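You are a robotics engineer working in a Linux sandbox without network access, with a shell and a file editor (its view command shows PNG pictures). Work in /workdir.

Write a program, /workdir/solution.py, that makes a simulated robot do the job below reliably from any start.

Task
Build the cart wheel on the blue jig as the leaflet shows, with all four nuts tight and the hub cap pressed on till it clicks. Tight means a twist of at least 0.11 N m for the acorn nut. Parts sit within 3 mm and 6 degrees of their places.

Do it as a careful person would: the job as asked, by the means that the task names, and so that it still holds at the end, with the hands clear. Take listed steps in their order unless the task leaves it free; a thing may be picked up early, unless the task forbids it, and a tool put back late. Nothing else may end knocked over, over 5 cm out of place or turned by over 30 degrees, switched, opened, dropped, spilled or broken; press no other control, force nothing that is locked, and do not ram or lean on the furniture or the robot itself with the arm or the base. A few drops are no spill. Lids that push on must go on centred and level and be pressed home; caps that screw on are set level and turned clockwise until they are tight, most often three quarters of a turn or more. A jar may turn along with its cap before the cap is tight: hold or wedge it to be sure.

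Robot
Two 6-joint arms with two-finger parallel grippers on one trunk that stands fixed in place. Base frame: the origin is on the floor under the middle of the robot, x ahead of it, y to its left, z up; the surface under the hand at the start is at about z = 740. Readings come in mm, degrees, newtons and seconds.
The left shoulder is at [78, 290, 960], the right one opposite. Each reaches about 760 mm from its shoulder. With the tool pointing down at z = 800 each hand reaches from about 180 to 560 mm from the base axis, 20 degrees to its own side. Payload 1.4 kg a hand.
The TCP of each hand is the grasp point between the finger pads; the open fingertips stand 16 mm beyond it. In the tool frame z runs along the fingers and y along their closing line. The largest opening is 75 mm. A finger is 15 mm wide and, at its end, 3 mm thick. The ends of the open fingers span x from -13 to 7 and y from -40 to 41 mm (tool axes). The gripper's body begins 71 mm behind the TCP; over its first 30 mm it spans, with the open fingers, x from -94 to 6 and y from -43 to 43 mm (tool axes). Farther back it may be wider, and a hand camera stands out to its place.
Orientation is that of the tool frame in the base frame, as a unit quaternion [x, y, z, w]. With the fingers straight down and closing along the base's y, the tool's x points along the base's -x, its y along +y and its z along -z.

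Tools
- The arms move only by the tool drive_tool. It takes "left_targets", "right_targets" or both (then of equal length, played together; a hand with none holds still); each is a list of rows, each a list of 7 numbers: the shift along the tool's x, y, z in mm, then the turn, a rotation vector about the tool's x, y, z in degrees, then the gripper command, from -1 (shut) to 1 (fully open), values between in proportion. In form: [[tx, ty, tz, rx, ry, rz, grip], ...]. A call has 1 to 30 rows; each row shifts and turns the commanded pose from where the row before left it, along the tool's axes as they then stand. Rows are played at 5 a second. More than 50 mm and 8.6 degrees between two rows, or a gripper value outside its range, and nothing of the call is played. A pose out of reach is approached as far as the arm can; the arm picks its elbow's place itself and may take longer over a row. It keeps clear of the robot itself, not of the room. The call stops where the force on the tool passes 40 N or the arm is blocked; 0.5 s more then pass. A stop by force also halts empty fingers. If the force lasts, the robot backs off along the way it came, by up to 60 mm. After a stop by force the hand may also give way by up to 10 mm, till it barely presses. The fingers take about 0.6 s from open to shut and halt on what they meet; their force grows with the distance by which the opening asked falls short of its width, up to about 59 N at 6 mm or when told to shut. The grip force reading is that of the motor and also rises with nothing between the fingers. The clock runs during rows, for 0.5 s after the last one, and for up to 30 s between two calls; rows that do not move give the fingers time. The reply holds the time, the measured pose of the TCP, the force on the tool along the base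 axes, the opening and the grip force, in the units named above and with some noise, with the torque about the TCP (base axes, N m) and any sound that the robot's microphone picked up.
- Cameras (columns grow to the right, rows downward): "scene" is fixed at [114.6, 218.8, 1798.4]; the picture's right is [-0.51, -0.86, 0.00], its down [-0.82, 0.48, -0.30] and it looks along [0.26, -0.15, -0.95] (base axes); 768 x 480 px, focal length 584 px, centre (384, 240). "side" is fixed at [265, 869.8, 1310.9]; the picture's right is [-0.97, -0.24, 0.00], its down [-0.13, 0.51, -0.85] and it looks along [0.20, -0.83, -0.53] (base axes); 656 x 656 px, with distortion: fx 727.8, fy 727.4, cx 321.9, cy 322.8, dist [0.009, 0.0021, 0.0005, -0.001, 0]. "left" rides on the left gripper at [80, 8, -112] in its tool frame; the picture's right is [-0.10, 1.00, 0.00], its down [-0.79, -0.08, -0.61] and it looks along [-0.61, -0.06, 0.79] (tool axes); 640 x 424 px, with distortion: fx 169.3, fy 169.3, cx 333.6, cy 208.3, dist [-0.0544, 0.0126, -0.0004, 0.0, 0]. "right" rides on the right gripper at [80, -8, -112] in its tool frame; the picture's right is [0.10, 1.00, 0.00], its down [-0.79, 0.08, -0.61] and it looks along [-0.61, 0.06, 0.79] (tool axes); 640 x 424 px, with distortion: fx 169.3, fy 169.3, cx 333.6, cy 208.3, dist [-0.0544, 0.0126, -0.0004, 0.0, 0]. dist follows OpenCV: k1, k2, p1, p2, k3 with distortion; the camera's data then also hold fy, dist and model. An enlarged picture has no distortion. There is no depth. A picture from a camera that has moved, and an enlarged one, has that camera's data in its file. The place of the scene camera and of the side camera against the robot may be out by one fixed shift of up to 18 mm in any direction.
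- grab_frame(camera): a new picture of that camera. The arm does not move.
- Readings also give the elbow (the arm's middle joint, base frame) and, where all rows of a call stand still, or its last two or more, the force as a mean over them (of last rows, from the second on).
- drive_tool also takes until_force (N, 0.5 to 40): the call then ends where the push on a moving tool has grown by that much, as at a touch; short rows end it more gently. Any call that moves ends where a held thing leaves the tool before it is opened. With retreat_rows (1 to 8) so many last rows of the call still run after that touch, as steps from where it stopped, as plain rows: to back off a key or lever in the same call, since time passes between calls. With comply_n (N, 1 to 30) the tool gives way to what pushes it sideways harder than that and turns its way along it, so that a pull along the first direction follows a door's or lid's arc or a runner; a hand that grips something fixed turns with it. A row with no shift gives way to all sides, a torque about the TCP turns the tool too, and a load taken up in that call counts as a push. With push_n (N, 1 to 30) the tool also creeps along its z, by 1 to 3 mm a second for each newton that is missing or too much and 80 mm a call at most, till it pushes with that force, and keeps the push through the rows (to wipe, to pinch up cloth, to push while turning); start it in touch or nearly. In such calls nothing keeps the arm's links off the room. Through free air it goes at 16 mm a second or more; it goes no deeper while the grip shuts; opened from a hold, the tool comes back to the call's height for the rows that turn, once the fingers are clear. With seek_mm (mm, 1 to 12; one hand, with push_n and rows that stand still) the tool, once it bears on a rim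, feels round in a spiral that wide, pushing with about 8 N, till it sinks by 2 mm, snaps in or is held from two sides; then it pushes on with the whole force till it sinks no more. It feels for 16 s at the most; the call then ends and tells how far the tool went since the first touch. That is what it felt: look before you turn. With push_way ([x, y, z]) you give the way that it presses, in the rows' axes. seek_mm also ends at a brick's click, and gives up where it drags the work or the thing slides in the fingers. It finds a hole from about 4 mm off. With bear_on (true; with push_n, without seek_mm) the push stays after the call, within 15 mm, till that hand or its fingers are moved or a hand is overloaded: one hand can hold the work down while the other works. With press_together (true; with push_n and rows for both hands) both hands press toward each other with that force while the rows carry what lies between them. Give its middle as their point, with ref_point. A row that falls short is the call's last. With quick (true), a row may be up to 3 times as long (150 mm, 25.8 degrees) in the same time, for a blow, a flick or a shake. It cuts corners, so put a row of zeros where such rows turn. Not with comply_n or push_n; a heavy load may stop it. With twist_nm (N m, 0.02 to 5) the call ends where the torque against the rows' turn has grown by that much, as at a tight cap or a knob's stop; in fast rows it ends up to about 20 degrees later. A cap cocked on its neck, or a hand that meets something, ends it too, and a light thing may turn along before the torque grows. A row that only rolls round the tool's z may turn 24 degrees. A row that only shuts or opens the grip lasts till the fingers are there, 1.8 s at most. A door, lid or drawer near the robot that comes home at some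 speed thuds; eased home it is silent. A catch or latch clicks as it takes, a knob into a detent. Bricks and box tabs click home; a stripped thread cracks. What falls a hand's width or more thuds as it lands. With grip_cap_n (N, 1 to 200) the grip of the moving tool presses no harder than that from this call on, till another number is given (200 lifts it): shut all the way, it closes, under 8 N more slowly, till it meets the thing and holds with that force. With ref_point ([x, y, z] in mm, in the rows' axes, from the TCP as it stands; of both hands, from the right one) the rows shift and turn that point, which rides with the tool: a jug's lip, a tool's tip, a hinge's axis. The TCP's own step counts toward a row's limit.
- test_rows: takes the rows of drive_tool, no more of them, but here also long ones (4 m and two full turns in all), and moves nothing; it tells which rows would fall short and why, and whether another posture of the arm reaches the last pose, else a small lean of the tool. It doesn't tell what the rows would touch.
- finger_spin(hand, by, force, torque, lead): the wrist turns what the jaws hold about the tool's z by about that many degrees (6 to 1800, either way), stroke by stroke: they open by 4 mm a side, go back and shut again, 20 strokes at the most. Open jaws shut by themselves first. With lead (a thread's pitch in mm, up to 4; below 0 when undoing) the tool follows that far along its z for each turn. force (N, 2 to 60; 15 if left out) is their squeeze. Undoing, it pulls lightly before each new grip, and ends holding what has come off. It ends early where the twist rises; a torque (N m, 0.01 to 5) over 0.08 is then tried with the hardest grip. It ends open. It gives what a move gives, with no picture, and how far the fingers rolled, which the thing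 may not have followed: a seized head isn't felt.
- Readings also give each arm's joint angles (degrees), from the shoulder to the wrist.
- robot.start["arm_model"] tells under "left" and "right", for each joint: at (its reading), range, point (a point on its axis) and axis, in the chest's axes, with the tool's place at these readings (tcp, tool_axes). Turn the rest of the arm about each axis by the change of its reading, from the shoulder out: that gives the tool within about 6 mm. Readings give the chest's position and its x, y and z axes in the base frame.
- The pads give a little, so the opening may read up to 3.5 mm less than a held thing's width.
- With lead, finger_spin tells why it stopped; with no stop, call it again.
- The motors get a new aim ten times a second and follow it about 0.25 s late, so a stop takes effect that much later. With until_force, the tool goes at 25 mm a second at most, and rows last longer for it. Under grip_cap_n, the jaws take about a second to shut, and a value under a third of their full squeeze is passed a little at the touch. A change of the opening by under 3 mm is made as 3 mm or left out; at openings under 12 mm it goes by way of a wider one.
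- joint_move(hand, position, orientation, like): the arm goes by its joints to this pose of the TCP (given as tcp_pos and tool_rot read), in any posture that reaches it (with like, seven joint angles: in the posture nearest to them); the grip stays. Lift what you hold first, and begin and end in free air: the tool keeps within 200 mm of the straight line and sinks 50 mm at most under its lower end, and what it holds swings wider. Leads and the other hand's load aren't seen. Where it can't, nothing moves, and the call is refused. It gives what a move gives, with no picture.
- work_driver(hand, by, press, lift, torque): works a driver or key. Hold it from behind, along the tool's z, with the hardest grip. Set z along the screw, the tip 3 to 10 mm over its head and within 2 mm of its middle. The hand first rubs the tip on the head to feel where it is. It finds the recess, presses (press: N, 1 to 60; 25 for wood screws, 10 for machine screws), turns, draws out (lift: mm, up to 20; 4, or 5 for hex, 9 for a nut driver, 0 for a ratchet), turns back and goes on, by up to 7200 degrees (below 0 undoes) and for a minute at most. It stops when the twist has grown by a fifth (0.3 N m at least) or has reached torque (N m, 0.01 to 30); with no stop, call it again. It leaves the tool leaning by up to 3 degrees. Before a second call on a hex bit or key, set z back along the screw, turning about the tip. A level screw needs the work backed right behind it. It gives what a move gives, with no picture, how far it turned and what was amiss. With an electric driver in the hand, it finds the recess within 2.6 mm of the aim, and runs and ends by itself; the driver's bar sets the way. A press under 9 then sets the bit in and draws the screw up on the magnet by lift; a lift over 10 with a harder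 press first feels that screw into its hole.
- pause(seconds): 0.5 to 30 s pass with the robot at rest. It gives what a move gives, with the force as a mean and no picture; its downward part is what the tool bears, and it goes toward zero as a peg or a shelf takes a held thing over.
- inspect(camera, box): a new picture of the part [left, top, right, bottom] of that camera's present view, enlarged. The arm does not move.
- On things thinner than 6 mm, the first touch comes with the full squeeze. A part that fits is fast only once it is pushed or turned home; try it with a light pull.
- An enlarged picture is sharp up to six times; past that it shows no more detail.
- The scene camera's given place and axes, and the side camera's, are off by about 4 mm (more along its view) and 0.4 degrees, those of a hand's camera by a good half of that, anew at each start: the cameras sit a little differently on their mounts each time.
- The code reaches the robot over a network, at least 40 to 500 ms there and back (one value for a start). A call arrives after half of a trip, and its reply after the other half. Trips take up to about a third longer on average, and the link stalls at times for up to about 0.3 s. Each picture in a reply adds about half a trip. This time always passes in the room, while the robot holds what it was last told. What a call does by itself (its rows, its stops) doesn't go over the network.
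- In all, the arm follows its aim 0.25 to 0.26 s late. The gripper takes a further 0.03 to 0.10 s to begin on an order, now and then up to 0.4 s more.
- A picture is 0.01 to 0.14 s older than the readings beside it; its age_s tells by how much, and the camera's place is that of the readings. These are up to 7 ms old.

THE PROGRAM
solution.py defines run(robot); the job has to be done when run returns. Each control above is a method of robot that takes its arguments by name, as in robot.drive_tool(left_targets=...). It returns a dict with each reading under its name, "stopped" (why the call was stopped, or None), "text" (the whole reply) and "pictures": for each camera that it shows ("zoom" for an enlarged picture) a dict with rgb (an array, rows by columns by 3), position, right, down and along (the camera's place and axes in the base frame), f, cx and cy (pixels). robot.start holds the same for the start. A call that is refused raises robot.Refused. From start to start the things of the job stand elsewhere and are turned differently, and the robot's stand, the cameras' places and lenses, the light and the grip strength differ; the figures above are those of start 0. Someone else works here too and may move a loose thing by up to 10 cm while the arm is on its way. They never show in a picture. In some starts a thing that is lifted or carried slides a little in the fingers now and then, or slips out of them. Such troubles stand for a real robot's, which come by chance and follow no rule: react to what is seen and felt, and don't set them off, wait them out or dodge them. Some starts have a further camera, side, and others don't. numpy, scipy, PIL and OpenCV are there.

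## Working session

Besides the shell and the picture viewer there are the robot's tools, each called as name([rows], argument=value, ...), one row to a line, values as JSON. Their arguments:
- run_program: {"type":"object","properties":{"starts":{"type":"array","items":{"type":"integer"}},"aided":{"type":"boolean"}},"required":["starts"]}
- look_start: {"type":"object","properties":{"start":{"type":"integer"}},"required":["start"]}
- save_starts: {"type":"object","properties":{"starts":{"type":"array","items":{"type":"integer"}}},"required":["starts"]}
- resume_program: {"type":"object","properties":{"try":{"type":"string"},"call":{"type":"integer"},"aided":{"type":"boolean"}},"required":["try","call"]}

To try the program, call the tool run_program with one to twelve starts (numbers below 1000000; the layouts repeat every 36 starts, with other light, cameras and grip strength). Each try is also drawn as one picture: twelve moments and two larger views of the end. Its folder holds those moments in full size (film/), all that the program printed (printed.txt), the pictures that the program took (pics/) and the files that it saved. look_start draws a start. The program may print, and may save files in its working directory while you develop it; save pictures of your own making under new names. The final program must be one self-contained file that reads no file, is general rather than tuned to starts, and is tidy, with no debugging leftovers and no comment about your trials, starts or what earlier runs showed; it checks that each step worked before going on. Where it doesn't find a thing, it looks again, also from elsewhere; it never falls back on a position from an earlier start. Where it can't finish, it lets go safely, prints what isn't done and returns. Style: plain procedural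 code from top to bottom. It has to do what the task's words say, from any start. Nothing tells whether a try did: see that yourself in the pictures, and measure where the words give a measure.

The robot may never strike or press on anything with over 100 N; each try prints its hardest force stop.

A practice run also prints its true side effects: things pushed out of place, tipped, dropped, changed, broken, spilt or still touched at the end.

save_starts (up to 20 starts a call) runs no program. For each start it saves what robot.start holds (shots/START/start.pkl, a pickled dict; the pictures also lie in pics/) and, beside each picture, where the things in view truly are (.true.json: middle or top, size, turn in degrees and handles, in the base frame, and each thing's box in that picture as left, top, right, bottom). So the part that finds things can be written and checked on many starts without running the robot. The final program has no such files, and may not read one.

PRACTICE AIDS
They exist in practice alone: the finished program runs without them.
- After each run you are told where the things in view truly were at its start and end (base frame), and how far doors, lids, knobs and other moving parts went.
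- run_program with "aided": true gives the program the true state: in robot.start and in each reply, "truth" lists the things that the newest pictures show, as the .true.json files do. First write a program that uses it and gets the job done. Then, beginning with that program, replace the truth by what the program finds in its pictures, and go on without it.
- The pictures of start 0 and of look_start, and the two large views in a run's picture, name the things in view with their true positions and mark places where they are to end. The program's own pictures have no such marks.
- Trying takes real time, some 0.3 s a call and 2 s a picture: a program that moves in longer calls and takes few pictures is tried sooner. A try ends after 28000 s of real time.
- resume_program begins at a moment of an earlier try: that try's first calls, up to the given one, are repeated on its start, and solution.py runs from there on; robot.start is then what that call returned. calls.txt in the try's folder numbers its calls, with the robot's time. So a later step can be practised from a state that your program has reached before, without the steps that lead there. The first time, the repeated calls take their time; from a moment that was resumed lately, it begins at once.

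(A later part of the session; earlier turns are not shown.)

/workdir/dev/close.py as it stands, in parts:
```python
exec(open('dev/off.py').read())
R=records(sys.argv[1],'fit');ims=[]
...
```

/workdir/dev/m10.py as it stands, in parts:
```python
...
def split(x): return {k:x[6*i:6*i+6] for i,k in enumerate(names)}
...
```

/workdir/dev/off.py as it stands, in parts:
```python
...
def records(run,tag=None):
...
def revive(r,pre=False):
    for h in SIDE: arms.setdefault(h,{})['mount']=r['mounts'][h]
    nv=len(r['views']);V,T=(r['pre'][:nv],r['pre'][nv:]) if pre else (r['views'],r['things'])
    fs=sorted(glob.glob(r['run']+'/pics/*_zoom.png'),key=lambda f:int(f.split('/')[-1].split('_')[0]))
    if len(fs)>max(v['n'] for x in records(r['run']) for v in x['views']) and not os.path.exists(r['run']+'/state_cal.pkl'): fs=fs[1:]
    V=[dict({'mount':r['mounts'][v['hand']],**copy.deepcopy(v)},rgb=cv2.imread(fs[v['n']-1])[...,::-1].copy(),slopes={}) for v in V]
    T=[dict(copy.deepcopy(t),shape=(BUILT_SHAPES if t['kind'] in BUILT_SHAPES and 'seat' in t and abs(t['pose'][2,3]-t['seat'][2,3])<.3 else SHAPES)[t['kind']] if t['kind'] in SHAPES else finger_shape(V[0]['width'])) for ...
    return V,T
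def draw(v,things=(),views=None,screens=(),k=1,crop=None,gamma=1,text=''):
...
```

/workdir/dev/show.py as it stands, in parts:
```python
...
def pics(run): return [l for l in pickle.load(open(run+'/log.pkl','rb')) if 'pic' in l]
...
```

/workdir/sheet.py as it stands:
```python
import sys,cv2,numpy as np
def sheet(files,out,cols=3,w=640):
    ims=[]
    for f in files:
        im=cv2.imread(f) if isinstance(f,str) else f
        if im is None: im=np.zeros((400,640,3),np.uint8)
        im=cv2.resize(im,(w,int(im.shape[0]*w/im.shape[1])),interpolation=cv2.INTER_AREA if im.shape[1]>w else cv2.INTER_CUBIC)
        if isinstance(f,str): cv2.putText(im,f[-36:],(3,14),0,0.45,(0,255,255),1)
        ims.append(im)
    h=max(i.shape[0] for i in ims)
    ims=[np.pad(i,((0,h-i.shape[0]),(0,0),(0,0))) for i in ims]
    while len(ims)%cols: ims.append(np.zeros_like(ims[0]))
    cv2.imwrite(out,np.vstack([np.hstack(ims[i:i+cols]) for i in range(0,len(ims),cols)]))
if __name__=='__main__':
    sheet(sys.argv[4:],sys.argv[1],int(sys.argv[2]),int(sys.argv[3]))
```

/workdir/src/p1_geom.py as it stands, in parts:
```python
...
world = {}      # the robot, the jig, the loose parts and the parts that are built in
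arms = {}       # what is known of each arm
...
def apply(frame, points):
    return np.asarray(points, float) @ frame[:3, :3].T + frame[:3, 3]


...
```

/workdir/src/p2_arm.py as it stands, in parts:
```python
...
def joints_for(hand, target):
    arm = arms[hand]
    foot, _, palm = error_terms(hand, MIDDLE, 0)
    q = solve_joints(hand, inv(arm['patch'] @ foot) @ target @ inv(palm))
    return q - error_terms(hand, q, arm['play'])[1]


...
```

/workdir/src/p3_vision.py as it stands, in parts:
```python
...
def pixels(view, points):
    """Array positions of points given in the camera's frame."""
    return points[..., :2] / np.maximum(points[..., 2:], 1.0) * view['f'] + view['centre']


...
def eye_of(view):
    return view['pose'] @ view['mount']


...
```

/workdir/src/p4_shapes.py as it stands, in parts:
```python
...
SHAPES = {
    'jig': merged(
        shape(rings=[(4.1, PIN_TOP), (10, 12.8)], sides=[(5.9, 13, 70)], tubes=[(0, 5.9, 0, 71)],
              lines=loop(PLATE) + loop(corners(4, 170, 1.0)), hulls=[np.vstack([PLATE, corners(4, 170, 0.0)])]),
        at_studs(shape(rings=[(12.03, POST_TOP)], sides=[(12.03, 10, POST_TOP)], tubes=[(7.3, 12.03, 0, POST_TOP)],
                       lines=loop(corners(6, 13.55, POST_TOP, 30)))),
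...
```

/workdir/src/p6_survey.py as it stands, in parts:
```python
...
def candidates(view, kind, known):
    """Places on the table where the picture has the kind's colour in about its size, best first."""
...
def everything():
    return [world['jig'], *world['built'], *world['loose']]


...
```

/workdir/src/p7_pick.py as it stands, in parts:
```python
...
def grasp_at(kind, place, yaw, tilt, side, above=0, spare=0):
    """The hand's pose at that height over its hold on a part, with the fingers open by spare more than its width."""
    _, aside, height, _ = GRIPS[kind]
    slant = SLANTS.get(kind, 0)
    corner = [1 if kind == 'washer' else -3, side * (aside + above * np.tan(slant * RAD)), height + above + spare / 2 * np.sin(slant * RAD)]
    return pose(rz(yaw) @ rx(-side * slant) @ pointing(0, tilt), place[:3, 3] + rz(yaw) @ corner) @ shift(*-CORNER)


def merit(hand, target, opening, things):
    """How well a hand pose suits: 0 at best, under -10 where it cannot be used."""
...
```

```bash
cd /workdir && W=210 ./lg 039_start12 | awk '/STEP 4/,/STEP 6/' | cut -c1-210; 
```

```text
[248|357s] STEP 4 ('lower bearing',)
[248|357s] grasp lower bearing ((-7.7938977558568965), 'left', (30), 24, 0)
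[250|365s] find_again lower bearing 0.57 168 [-1.69 -1.91 -0.52 -0.11 0.58 0.]
[250|365s] grasp lower bearing ((-7.783802423125613), 'left', (30), 24, 0)
[252|368s] find_again lower bearing 0.72 189 [-0.08 0.63 -0.75 0.33 0.19 0.]
[254|370s] find_again lower bearing 0.65 199 [0.84 0.37 -0.45 -0.41 -0.33 0.]
[256|373s] at grasp [-0.34 -0.66 0.34 -0.16 0.45 -0.1]
[257|375s] closed 25.80 [-15.02 -7.86 -10.92 -1.75 3.66 -0.02] [0. -0.5 0.5]
[259|377s] in hand 25.80 0.37 211 [0. 0. 0. 0. -0. -0.] [-0.7 -0.1 -3.3]
[262|384s] sight 284 [('jig', 0.91, 323), ('low', 0.37, 192)] [0. 0. 0. 0. -0. -0.] [0.05 0.1 0.67] [0.08 0.61 0.47]
[265|387s] sight 287 [('jig', 0.93, 408), ('low', 0.37, 187)] [0. 0. 0. 0. -0. -0.] [1.04 -0.12 0.28] [-0.08 -0.1 0.08]
[266|390s] line 1 5.30 [0.05 -0.13 0. -0.38 -0.32 -0.]
[268|390s] sight 290 [('jig', 0.94, 400), ('low', 0.37, 190)] [0. 0. 0. 0. -0. -0.] [-0.13 -0.2 0.13] [0.21 -0.26 -0.28]
[268|390s] line 0 5.25 [0.07 -0.36 0. -0.35 -0.36 -0.]
[271|393s] sight 293 [('jig', 0.95, 427), ('low', 0.37, 213)] [0. 0. 0. 0. -0. -0.] [-0.74 0.07 -0.56] [-0. -0.05 -0.07]
[271|393s] enter [-0.1 -0.32 56.71 0.04 0.33 0.86] [-3.6 1.2 0.2]
[272|397s] lead 1 [-4.18 2.23 48.27 0.45 0.94 0.82] [2.3 -0.9 6.3]
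[273|399s] lead 1 [-1.92 0.83 46.86 0.01 0.25 0.84] [1.4 -0.8 8.4]
[274|402s] lead 4 [-1.31 0.5 45.53 -0.09 0.07 0.89] [0.7 0.1 10.7]
[275|404s] lead 7 [-1.02 0.1 44.36 -0.17 -0.04 0.95] [2.2 0. 14.2]
[276|407s] lead 10 [1.68 -1.77 40.63 -0.64 -0.77 0.97] [-1.4 0. 13.3]
[277|409s] lead 13 [5.43 -6.38 18.55 -0.86 -0.98 0.73] [3.8 -2.6 11.3]
[278|411s] lead 13 [5.93 -7.98 17.41 -0.98 -1.17 0.65] [-1.4 0.5 18.4]
[279|414s] lead 16 [5. -8.04 16.14 -0.9 -1.06 0.56] [-1.6 1.5 21.1]
[280|416s] lead 19 [2.68 -6.71 13.51 -0.65 -0.63 0.53] [-2.6 2. 24.5]
[281|419s] lead 22 [0.87 -5.51 8.5 -0.38 -0.22 0.53] [-0.5 0.1 27.4]
[282|421s] lead 22 [0.91 -5.68 6.28 -0.54 -0.42 0.5] [-0.9 0.1 27.2]
[283|423s] lead 25 [0.07 -5.1 5.3 -0.41 -0.24 0.53] [-4. 2.5 28.8]
[284|426s] lead 28 [-0.07 -5.05 4.4 -0.39 -0.19 0.55] [-3.9 1.2 31.8]
[285|428s] lead 31 [-0.34 -4.82 3.81 -0.35 -0.16 0.5] [-2.4 1.3 36.]
[287|428s] sight 296 [('jig', 0.44, 450), ('bol', 0.23, 121), ('low', 0.37, 105)] [0. 0. 0. 0. -0. -0.] [-0.22 0.72 0.62] [0.39 0.73 -0.3]
[287|428s] led [0.5 -4.79 3.35 -0.49 -0.11 0.47] [-2.4 1.3 36.]
[291|435s] sight 298 [('jig', 0.87, 510), ('low', 0.14, 187)] [0. -0. 0. 0. 0. -0.] [0.98 -1.64 -0.15] [-0.3 -0.14 0.53]
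[291|435s] RESTS lower bearing [0. 0. 0. 0. 0. -0.] 0.14
[291|435s] CHECKPOINT 5 real 708 cpu 48
[291|435s] STEP 5 ('spacer',)
[291|435s] grasp spacer ((-3.8419873038781023), 'left', (25), 18, 0)
[293|443s] find_again spacer 0.85 130 [-1.67 0.52 1.66 0.69 -0.11 0.]
[293|443s] grasp spacer ((-3.819727308689388), 'left', (25), 18, 0)
[296|447s] find_again spacer 0.91 146 [0.95 -0.18 0.09 0.61 -0.36 0.]
[298|449s] find_again spacer 0.90 161 [-0.61 -0.04 -0.16 0.71 -0.25 -0.]
[299|450s] at grasp [0.1 -0.28 -0.29 -0.28 0.29 -0.09]
[300|452s] closed 17.60 [-0.61 -0.56 -0.13 -0.34 0.45 -0.08] [2.4 1. 1.7]
[302|454s] in hand 17.60 0.89 116 [0.55 0.38 0.46 0.4 -0.75 -0.] [0.9 -0.6 -3.6]
[305|461s] sight 304 [('jig', 0.79, 350), ('spa', 0.8, 126)] [1.46 0.65 -3.05 -0.37 0.83 0.] [0.32 -0.02 1.23] [-0.07 0.76 -0.02]
[308|464s] sight 306 [('jig', 0.82, 424), ('low', 0.04, 127), ('spa', 0.78, 127)] [0.08 0.05 -0.18 -0.05 0.23 0.] [0.08 -0.07 0.29] [-0.12 -0.49 -0.13]
[311|469s] line 3 3.24 [0.2 -0.09 0. 0.2 -0.02 0.]
[313|469s] sight 309 [('jig', 0.84, 433), ('low', 0.03, 115), ('spa', 0.73, 127)] [-0. -0.04 0. 0. 0.01 0.] [-0.03 -0.3 0.09] [0. -0.03 0.13]
[313|469s] line 0 3.16 [0.11 -0.41 0. 0.2 -0.07 0.]
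[316|472s] sight 311 [('jig', 0.79, 428), ('low', 0.05, 129), ('spa', 0.76, 127)] [-0.09 -0.05 0.13 0.04 -0.06 0.] [-0.11 -0.07 -1.17] [-0. -0.06 0.15]
[316|472s] enter [-0.71 0.06 46.24 0.49 0.44 -0.31] [-3.8 3.1 0.2]
[319|477s] sight 313 [('jig', 0.82, 446), ('low', 0.04, 135), ('spa', 0.81, 127)] [0.18 0.07 -0.11 0.06 -0.11 0.] [-0.3 0.27 0.14] [0.05 -0.02 -0.1]
[319|477s] enter [-0.56 0.46 39.22 0.74 0.66 -0.3] [-3. 1.8 -0.4]
[320|481s] lead 1 [-0.69 0.51 24.46 0.57 0.4 -0.35] [-2.5 1.1 0.8]
[321|483s] lead 1 [-0.62 0.45 12.99 0.37 0.08 -0.31] [1.1 -0.4 2.1]
[322|486s] lead 1 [-0.6 0.44 2.1 0.26 -0.09 -0.29] [2.7 -1.1 1.7]
[323|488s] lead 1 [-0.33 0.3 -0.59 0.22 -0.17 -0.29] [-0.2 -0.1 2.]
[325|488s] sight 315 [('jig', 0.9, 482), ('bol', 0.8, 112), ('spa', 0.79, 82)] [-0.15 -0.03 0.05 0.01 0. 0.] [-0.11 0.04 -0.24] [0.02 0.08 0.03]
[329|493s] sight 317 [('jig', 0.91, 507), ('bol', 0.66, 102), ('low', 0.08, 101), ('spa', 0.31, 147)] [0. 0. 0. 0. 0. 0.] [0.89 0.25 0.78] [-0.01 0.06 -0.02]
[329|493s] RESTS spacer [0. 0. 0. 0. 0. 0.] 0.31
[329|493s] CHECKPOINT 6 real 820 cpu 52
[329|493s] STEP 6 ('red rim half',)
```

```bash
cd /workdir && W=170 ./lg 039_start9 | awk '/STEP 10/,/TROUBLE/' | grep -v "sight\|line \|identify" | cut -c1-170; 
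```

```text
[538|798s] STEP 10 ('washer', (28.28, -28.28))
[538|798s] grasp washer ((-3.371123786148739), 'left', (-10), 30, 0)
[540|803s] find_again washer 0.85 72 [3.25 -1.45 -2.12 -0.13 -0.42 -0.]
[540|803s] grasp washer ((-3.3833363765753215), 'left', (-10), 30, 0)
[542|805s] find_again washer 0.92 80 [-0.83 -0.11 1.21 0.18 -0.02 -0.]
[544|807s] find_again washer 0.92 80 [0.16 0.43 0.31 0.16 -0.08 0.]
[546|810s] find_again washer 0.90 82 [-0.16 -0.01 -0.27 0.18 0.06 0.]
[546|810s] landed [1.33 -0.23 2.22]
[546|810s] at grasp [1.27 -0.45 2.22 0.07 -0.56 0.08]
[547|812s] closed 16.50 [-1.13 -0.04 0.91 0.14 -0.06 0.14] [-3.8 0.6 2.7]
[549|814s] in hand 16.50 0.90 73 [0.49 -0.07 -0.69 -0.14 -1.25 0.] [-0.8 -1.1 -2.6]
[563|834s] enter [-0.31 0.21 7.82 -0.35 -0.39 0.75] [-3.5 1.8 0.9]
[564|838s] lead 1 [-0.92 0.61 -0.03 -0.09 0.01 0.7] [-2.4 0.4 4.5]
[570|844s] RESTS washer [-0.88 0.23 -0.32 0.39 -0.28 0.] 0.92
[570|844s] CHECKPOINT 11 real 1457 cpu 89
[570|844s] STEP 11 ('washer', (28.28, 28.28))
[570|844s] grasp washer ((-5.753824779810021), 'left', (-10), 42, 0)
[572|850s] find_again washer 0.90 68 [13.08 3.83 -1.37 0.02 -0.16 0.]
[572|850s] grasp washer ((-5.745579792847797), 'left', (-10), 42, 0)
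[575|854s] find_again washer 0.91 74 [0. -0.16 1.35 0.14 -0.15 -0.]
[580|859s] find_again washer 0.93 76 [0.49 -0.54 -0.06 0.03 -0.22 0.]
[584|864s] find_again washer 0.91 74 [-0.78 0.1 -0.32 0.18 -0.21 -0.]
[584|864s] landed [0.14 -0.01 2.29]
[584|864s] at grasp [0.14 -0.04 2.29 -0.05 -0.37 -0.15]
[585|867s] closed 17.80 [-0.07 0.01 2.44 -0.05 -0.33 -0.14] [-6.1 0.9 2.5]
[587|869s] in hand 17.80 0.92 62 [0.13 -0.06 -0.2 -0.04 0.03 -0.] [-0.2 0.2 -2.3]
[600|884s] enter [-1.4 0.81 7.81 0.03 0.35 -0.09] [-1.6 1.1 2.3]
[601|888s] lead 1 [0.43 0.18 1.74 -0.04 0.08 -0.1] [0. -0.7 4.3]
[604|892s] lead 1 [1.45 -0.56 1.82 -0.33 -0.31 -0.01] [-4.2 2.5 4.8]
[605|894s] lead 4 [1.09 -0.38 1.05 -0.26 -0.21 -0.05] [-4.3 1.5 7.6]
[608|898s] lead 7 [0.9 -0.4 1.14 -0.17 0.01 -0.13] [-2.9 1.6 11.7]
[611|902s] lead 10 [0.68 -0.19 0.97 -0.1 0.12 -0.13] [-4.6 2.2 15.1]
[614|905s] lead 13 [0.22 -0.06 0.31 -0.1 0.21 -0.14] [-5.4 2.6 17.4]
[620|911s] RESTS washer [0.61 1.2 7.16 0.28 0.59 0.] 0.56
[620|911s] CHECKPOINT 12 real 1701 cpu 95
[620|911s] STEP 12 ('washer', (-28.28, -28.28))
[620|911s] grasp washer ((-7.115862423021975), 'left', (-55), 42, 0)
[622|918s] find_again washer 0.92 67 [15.4 0.5 -10.21 -0.02 -0.15 0.]
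[622|918s] grasp washer ((-6.694065702483975), 'left', (-40), 42, 0)
[625|922s] find_again washer 0.89 73 [0.57 -0.21 1.71 -0.15 -0.14 0.]
[630|928s] find_again washer 0.95 77 [-0.36 0.46 -1.41 -0.11 -0.04 -0.]
[638|937s] find_again washer 0.92 77 [0.22 -0.46 -1.3 -0.22 0.01 -0.]
[638|937s] landed [-6.29 -2.55 -8.71]
[646|948s] find_again washer 0.93 78 [0.28 0.58 0.06 -0.11 0.06 0.]
[646|948s] landed [-5.98 -2.32 -8.44]
[654|957s] find_again washer 0.97 77 [0.17 0.32 -0.29 0.03 0.05 -0.]
[654|957s] landed [-5.55 -2.39 -8.6]
[662|968s] find_again washer 0.94 78 [0.26 0.07 0.04 0. 0.1 -0.]
[662|968s] landed [-5.18 -2.42 -8.7]
[662|968s] at grasp [-5.52 1.48 -8.7 -1.45 -1.73 0.83]
[663|970s] closed 0.00 [-8.33 1.96 -8.77 -1.37 -1.06 0.85] [-5.9 0.8 6.8]
[668|978s] grasp washer ((-6.682802453363246), 'left', (-40), 42, 0)
[670|984s] find_again washer 0.51 75 [0.37 4.3 -4.09 0.12 0.06 0.]
[670|984s] grasp washer ((-6.553150269228146), 'left', (-35), 42, 0)
[672|987s] find_again washer 0.90 70 [5.5 -5.99 -5.11 0.14 0.23 0.]
[677|993s] find_again washer 0.94 74 [1.55 -1.26 -1.26 0.01 0.09 0.]
[685|1003s] find_again washer 0.92 76 [1.44 -0.31 -0.65 -0.11 0.02 0.]
[685|1003s] landed [-3.22 -1.17 -8.27]
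[693|1013s] find_again washer 0.89 76 [0.5 -0. -0.61 -0.02 0.01 -0.]
[693|1013s] landed [-4.27 -1.54 -8.27]
[701|1023s] find_again washer 0.91 76 [0.93 -0.22 0.16 0.06 0.15 0.]
[701|1023s] landed [-5.98 -2.17 -8.31]
[709|1033s] find_again washer 0.93 80 [0.71 -0.09 0.22 0.06 0.05 0.]
[709|1033s] landed [-8.87 -3.2 -8.26]
[709|1033s] at grasp [-9.1 2.46 -8.26 -0.3 1.25 -0.95]
[710|1035s] closed 0.00 [-11.93 3.11 -8.35 -0.17 1.93 -0.92] [-5.3 2. 6.2]
[715|1043s] grasp washer ((-7.102788098055601), 'left', (-55), 42, 0)
[717|1050s] find_again washer 0.90 71 [5.81 -2.71 -9.93 -0.21 -0.04 -0.]
[717|1050s] grasp washer ((-7.111613419289318), 'left', (-55), 42, 0)
[719|1052s] find_again washer 0.82 74 [-0.05 -0.63 -0.46 -0.25 -0.07 0.]
[724|1058s] find_again washer 0.80 76 [-0.74 0.73 -0.61 -0.05 0.03 0.]
[732|1068s] find_again washer 0.79 75 [0.62 -0.58 -0.88 -0.14 -0.03 -0.]
[732|1068s] landed [-2.8 -2.32 -8.75]
[740|1078s] find_again washer 0.79 78 [0.05 -0.56 -0.67 -0.02 0.02 0.]
[740|1078s] landed [-4.03 -3.17 -8.96]
[748|1088s] find_again washer 0.78 77 [0.1 -0.72 -0.31 -0.01 -0.01 0.]
[748|1088s] landed [-6.56 -4.42 -9.09]
[756|1098s] find_again washer 0.77 82 [-0.23 2.01 0.01 0.05 0.13 -0.]
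[756|1098s] landed [-9.13 -5.23 -8.57]
[756|1098s] at grasp [-9.52 4.48 -8.57 -0.4 -0.81 1.77]
[757|1101s] closed 0.00 [-14.9 6.41 -8.51 -0.02 0.4 1.94] [-7.7 2.5 9.]
[762|1110s] grasp washer ((-7.114772066457206), 'left', (-55), 42, 0)
[764|1116s] find_again washer 0.90 70 [7.85 -3.05 -10.06 -0. 0. -0.]
[764|1116s] grasp washer ((-7.123571446391866), 'left', (-55), 42, 0)
[767|1120s] find_again washer 0.93 74 [4.63 0.39 1.83 -0.16 -0.08 -0.]
[772|1126s] find_again washer 0.92 77 [-0.55 0.96 -1.4 -0.13 0.06 -0.]
[780|1136s] find_again washer 0.91 77 [-0.19 1.2 -1.98 -0.09 0.08 -0.]
[780|1136s] landed [-3.73 -1.33 -8.67]
[788|1146s] find_again washer 0.94 77 [0.08 -0.28 -0.3 0.01 0.09 -0.]
[788|1146s] landed [-4.57 -2.07 -8.54]
[796|1156s] find_again washer 0.86 77 [-0.15 -0.57 -0.26 0.06 0.17 -0.]
[796|1156s] landed [-5.32 -2.74 -8.52]
[804|1166s] find_again washer 0.88 78 [0.41 0.47 0.01 -0. 0.05 -0.]
[804|1166s] landed [-7.15 -4.39 -8.49]
[804|1166s] at grasp [-7.7 3.34 -8.49 -0.91 -0.2 1.3]
[805|1168s] closed 0.00 [-13.78 3.81 -8.69 -0.94 0.85 1.19] [-7.6 2.1 8.]
[810|1177s] TROUBLE the washer could not be taken
```

```bash
cd /workdir && cat > dev/pics.py <<'E'
# pics.py run call call ... : the pictures taken at (or first after) those calls
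exec(open('dev/off.py').read())
run='runs/'+sys.argv[1];R=records(run,'fit');ims=[]
for c in map(int,sys.argv[2:]):
    rs=[r for r in R if r['call']>=c];r=[x for x in rs if x['call']==rs[0]['call']][-1]
    V,T=revive(r)
    for v in V: ims.append(draw(v,[] if os.environ.get('RAW') else T[:r['n']],V,T[r['n']:],gamma=float(os.environ.get('G',1)))[::-1,::-1].copy());cv2.putText(ims[-1],f"{r['call']} {v['hand']}",(3,16),0,.55,(0,255,255),1)
sheet(ims,'v/a.png',int(os.environ.get('C',3)),int(os.environ.get('W',480)))
E
python dev/pics.py 039_start9 540 546 549 572 584 587 622 630 638; cp v/a.png v/c.png;  python dev/pics.py 039_start12 250 254 259 262 271; grep -a missing runs/039_start9/log.txt | sed 's/np.float64//g' | cut -c1-600
```

```text
[137|201s] missing [] [('tyr', (416.0), (283.0)), ('upp', (448.0), (443.0)), ('low', (394.0), (487.0)), ('spa', (579.0), (359.0)), ('was', (588.0), (211.0)), ('was', (616.0), (132.0)), ('was', (603.0), (172.0)), ('bol', (362.0), (-0.0)), ('bol', (343.0), (54.0)), ('bol', (358.0), (148.0)), ('bol', (383.0), (111.0)), ('red', (405.0), (-153.0)), ('whi', (611.0), (-156.0)), ('sea', (444.0), (-396.0)), ('nut', (372.0), (-286.0)), ('nut', (444.0), (-252.0)), ('was', (628.0), (90.0)), ('cap', (693.0), (-332.0)), ('nut', (619.0), (-259.0)), ('nut', (512.0), (-388.0))]
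```

View /workdir/v/c.png

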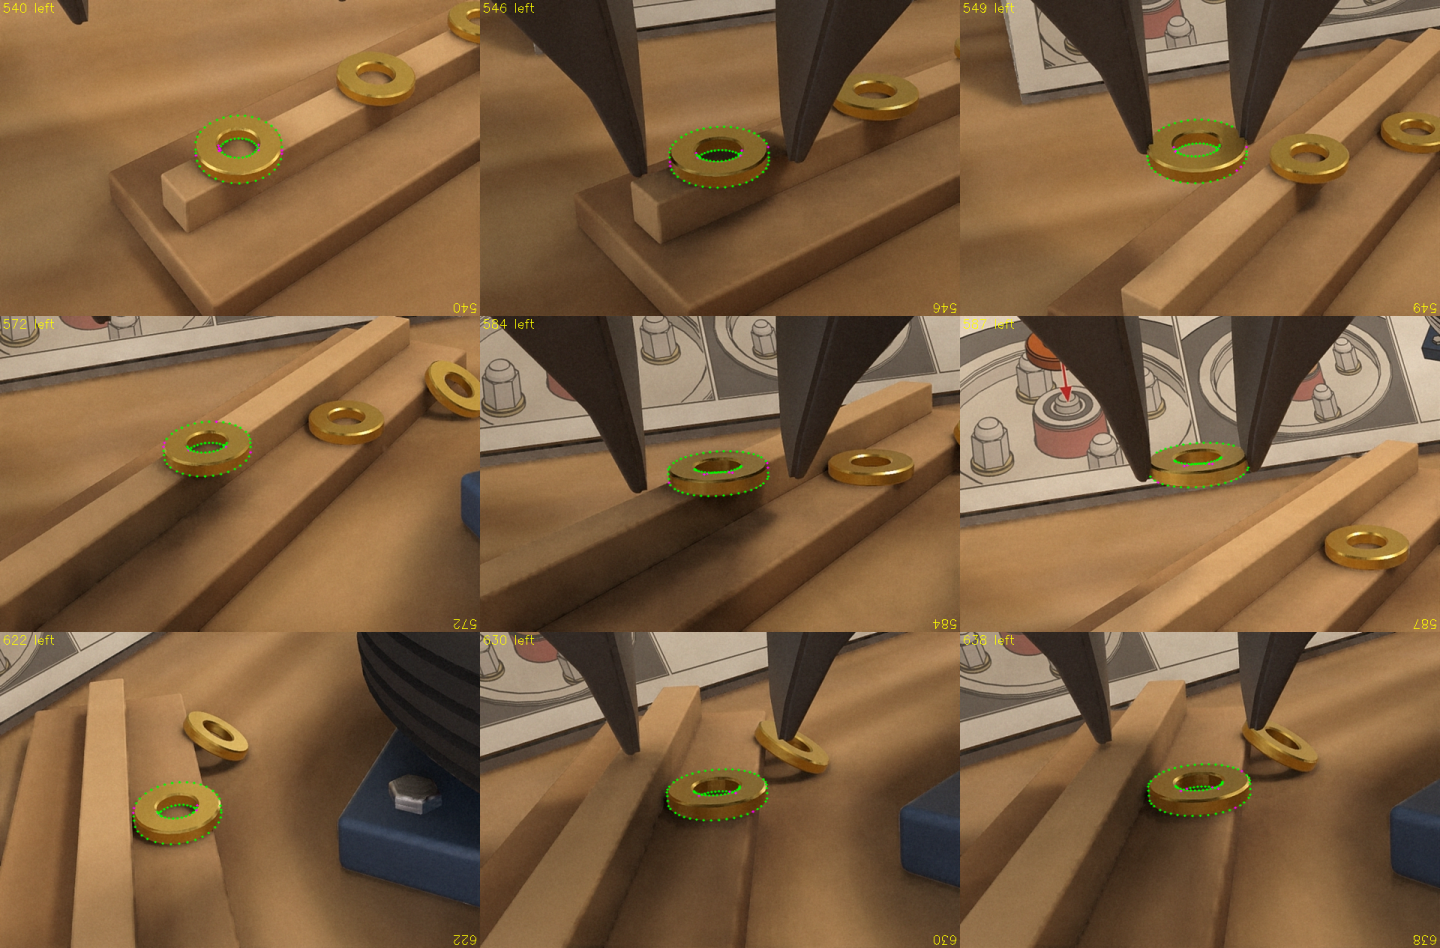

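View /workdir/v/a.png

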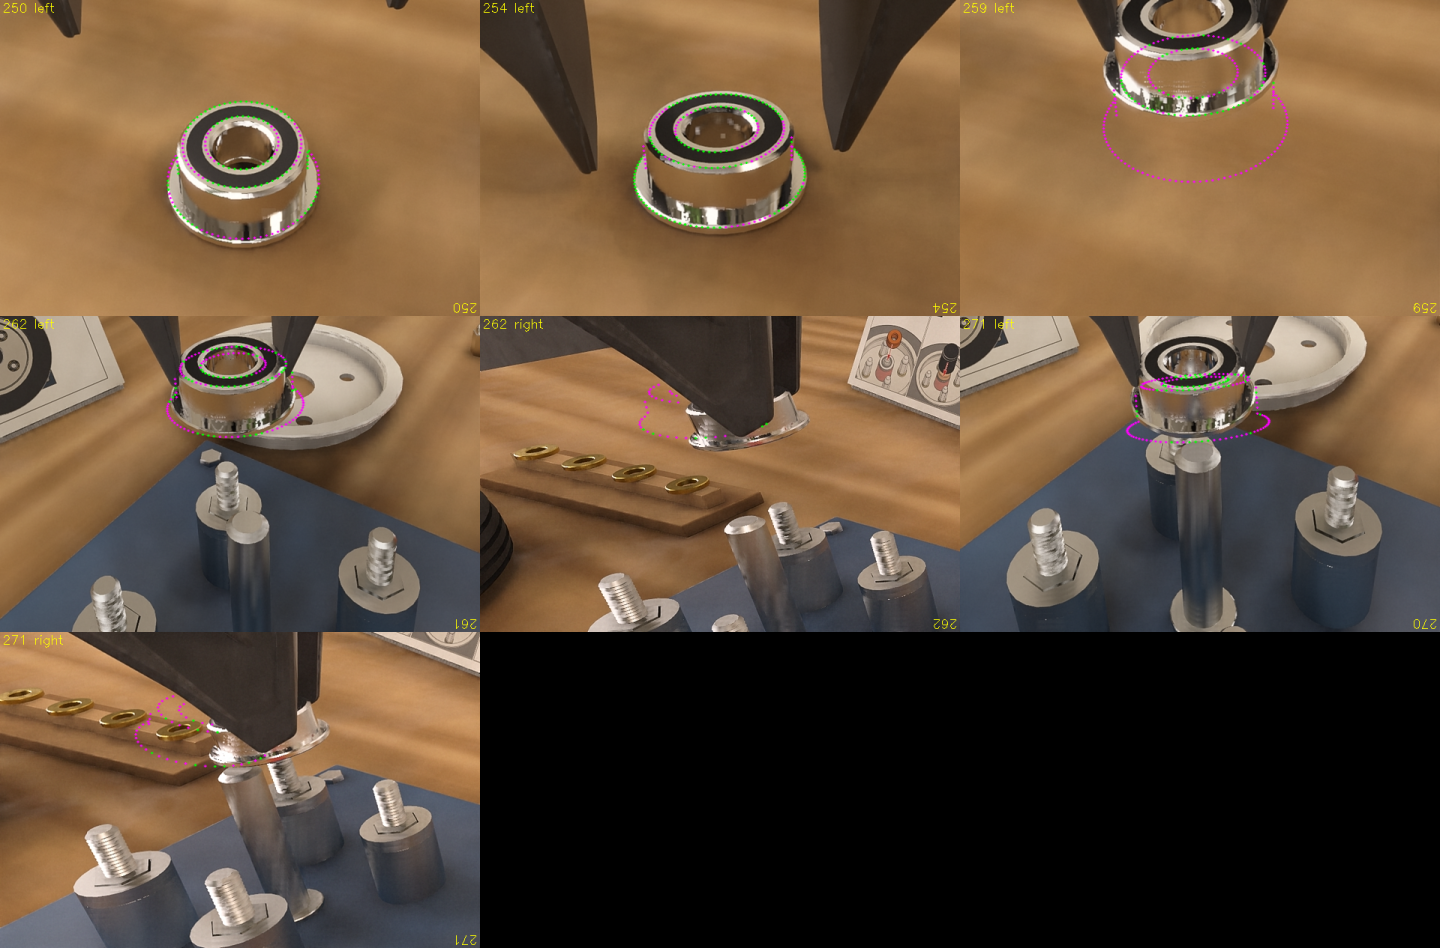

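```bash
cd /workdir && cat > /tmp/a.py <<'E'
exec(open('dev/off.py').read())
def load(p):
    w,a,c=pickle.load(open(f'runs/{p}.pkl','rb'));world.update(w);arms.update(a)
    for t in [world['jig'],*world['loose'],*world['built']]: t['shape']=SHAPES[t['kind']]
if __name__=='__main__':
  load('039_start12/state_4')
  t=[t for t in world['loose'] if t['kind']=='lower bearing'][0]
  print(t['pose'][:3,3])
  for yaw,tilt in((30,24),(30,12),(20,12),(20,36),(0,24)):
    g=grasp_at('lower bearing',t['pose'],yaw,tilt,0);print(yaw,tilt,joints_for('left',g),merit('left',g,42,[x for x in everything() if x is not t]))
E
python /tmp/a.py; grep -a -h "closed" runs/039_*/log.txt | sed 's/  */ /g;s/\[ /[/g' | awk '{gsub(/[\[\]]/,"");if ($4*$4+$5*$5+$6*$6>16) print}' | head -20; grep -a -h "^\[.*grasp " runs/039_*/log.txt | sed 's/np.float64//g;s/np.int64//g;s/[(),]//g' | awk '{k=$3; for(i=4;i<=NF-5;i++)k=k" "$i; if ($(NF-4)<-5) print k,int($(NF-4)),$(NF-3),int($(NF-2)),$(NF-1)}' | sort | uniq -c | head -60
```

```text
[358.44 447.47 740.  ]
30 24 [-26.17  23.38 134.2   -0.91  89.34   3.91] -0.7264931198786548
30 12 [-26.63  30.38 119.81  18.49  88.43   3.69] -0.6952559109903005
20 12 [-26.37  30.38 119.79  18.55  86.47  -5.85] -0.7757246364995849
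20 36 [-28.14  20.21 147.26 -22.63  83.1   -6.24] -1.4121346284186824
0 24 [-29.03  24.1  132.49   2.72  76.54 -26.54] -1.337009967096257
505|617s closed 7.60 -4.8 -2.53 -2.11 0.16 1.12 -0.49 -4.2 -0.1 2.9
497|637s closed 8.00 -6.75 -0.8 -2.86 -0.78 1.53 0.38 -4. -0.5 1.7
257|375s closed 25.80 -15.02 -7.86 -10.92 -1.75 3.66 -0.02 0. -0.5 0.5
288|443s closed 26.50 -3.28 -2.47 -0.78 -0.52 0.97 -0.02 -0.7 -0.7 1.7
530|812s closed 6.80 -4.58 -1.69 -2.57 -0.29 1.06 -0.34 -5.2 0.4 1.9
316|432s closed 25.60 -7.31 -3.4 -3.3 -0.44 1.23 -0.03 -1. 0.3 -1.3
499|683s closed 8.10 -4.11 0.71 -1.15 -0.18 0.62 0.28 -3.9 -1.2 3.4
503|754s closed 7.30 -4.17 -1.03 -1.48 -0.3 0.88 -0.37 -3.8 0.5 3.3
663|970s closed 0.00 -8.33 1.96 -8.77 -1.37 -1.06 0.85 -5.9 0.8 6.8
710|1035s closed 0.00 -11.93 3.11 -8.35 -0.17 1.93 -0.92 -5.3 2. 6.2
757|1101s closed 0.00 -14.9 6.41 -8.51 -0.02 0.4 1.94 -7.7 2.5 9. 
805|1168s closed 0.00 -13.78 3.81 -8.69 -0.94 0.85 1.19 -7.6 2.1 8. 
      1 grasp [-7.7 3.34 -8 -0.91 0 1.3
      2 lower bearing -7 'left' 20 24
      7 lower bearing -7 'left' 25 24
      5 lower bearing -7 'left' 30 24
      4 lower bearing -7 'left' 35 24
      2 lower bearing -8 'left' 25 24
      2 washer -5 'left' -10 36
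      8 washer -5 'left' -10 42
      1 washer -5 'left' -15 30
      2 washer -5 'left' -15 42
      1 washer -5 'left' -25 36
      4 washer -5 'left' -5 42
      1 washer -5 'left' -55 48
      1 washer -6 'left' -35 42
      2 washer -6 'left' -40 42
      1 washer -6 'left' -5 42
      1 washer -6 'left' 0 42
      5 washer -7 'left' -55 42
      2 white rim half -6 'right' -30 0
      2 white rim half -6 'right' -55 0
      4 white rim half -6 'right' -80 0
      2 white rim half -6 'right' 90 0
      2 white rim half -6 'right' 95 0
```

```bash
cd /workdir && cat > dev/scans.py <<'E'
exec(open('dev/off.py').read())
import json
def scans(run):
    run='runs/'+run;R=records(run,'fit');fs=sorted(glob.glob(run+'/pics/*_zoom.png'),key=lambda f:int(f.split('/')[-1].split('_')[0]))
    used={v['n']:(r,v) for r in R for v in r['views']};out=[]
    end=pickle.load(open(run+'/state_0.pkl','rb'))[2];beg=pickle.load(open(run+'/state_cal.pkl','rb'))[2]
    for n in range(1,max(used)):
        if n not in used and n+1 in used and beg<used[n+1][1]['call']<=end:
            r,v=used[n+1];j=json.load(open(fs[n-1][:-3]+'json'));v=dict(v,rgb=cv2.imread(fs[n-1])[...,::-1].copy(),slopes={},f=j['f'],centre=np.array([j['cx'],j['cy']])-.5)
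            V,T=revive(r);out.append((v,T[1:]))
    return out
if __name__=='__main__':
    ims=[]
    for run in sys.argv[1:]:
      for v,T in scans(run):
        if v['hand']=='right' and len(ims)<4*(1+sys.argv[1:].index(run)):
            im=v['rgb'][...,::-1].copy()
            for p in candidates(v,'nut',T): cv2.circle(im,tuple(int(x) for x in pixels(v,apply(inv(eye_of(v)),p))),12,(255,0,255),1)
            ims.append(im[::-1,::-1].copy());cv2.putText(ims[-1],f"{run} {v['call']}",(3,16),0,.55,(0,255,255),1)
    sheet(ims,'v/a.png',2,640)
E
python dev/scans.py 039_start5 039_start11; grep -a missing runs/039_start11/log.txt | sed 's/np.float64//g' | cut -c1-600
```

```text
[202|301s] missing ['nut'] [('tyr', (434.0), (256.0)), ('upp', (510.0), (437.0)), ('low', (352.0), (417.0)), ('was', (623.0), (206.0)), ('was', (615.0), (123.0)), ('was', (619.0), (164.0)), ('bol', (407.0), (19.0)), ('bol', (363.0), (-17.0)), ('red', (413.0), (-233.0)), ('whi', (578.0), (-229.0)), ('cap', (603.0), (-388.0)), ('sea', (394.0), (-362.0)), ('bol', (314.0), (-34.0)), ('bol', (389.0), (-116.0)), ('nut', (378.0), (-415.0)), ('spa', (615.0), (371.0)), ('nut', (517.0), (-335.0)), ('was', (612.0), (80.0))]
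```

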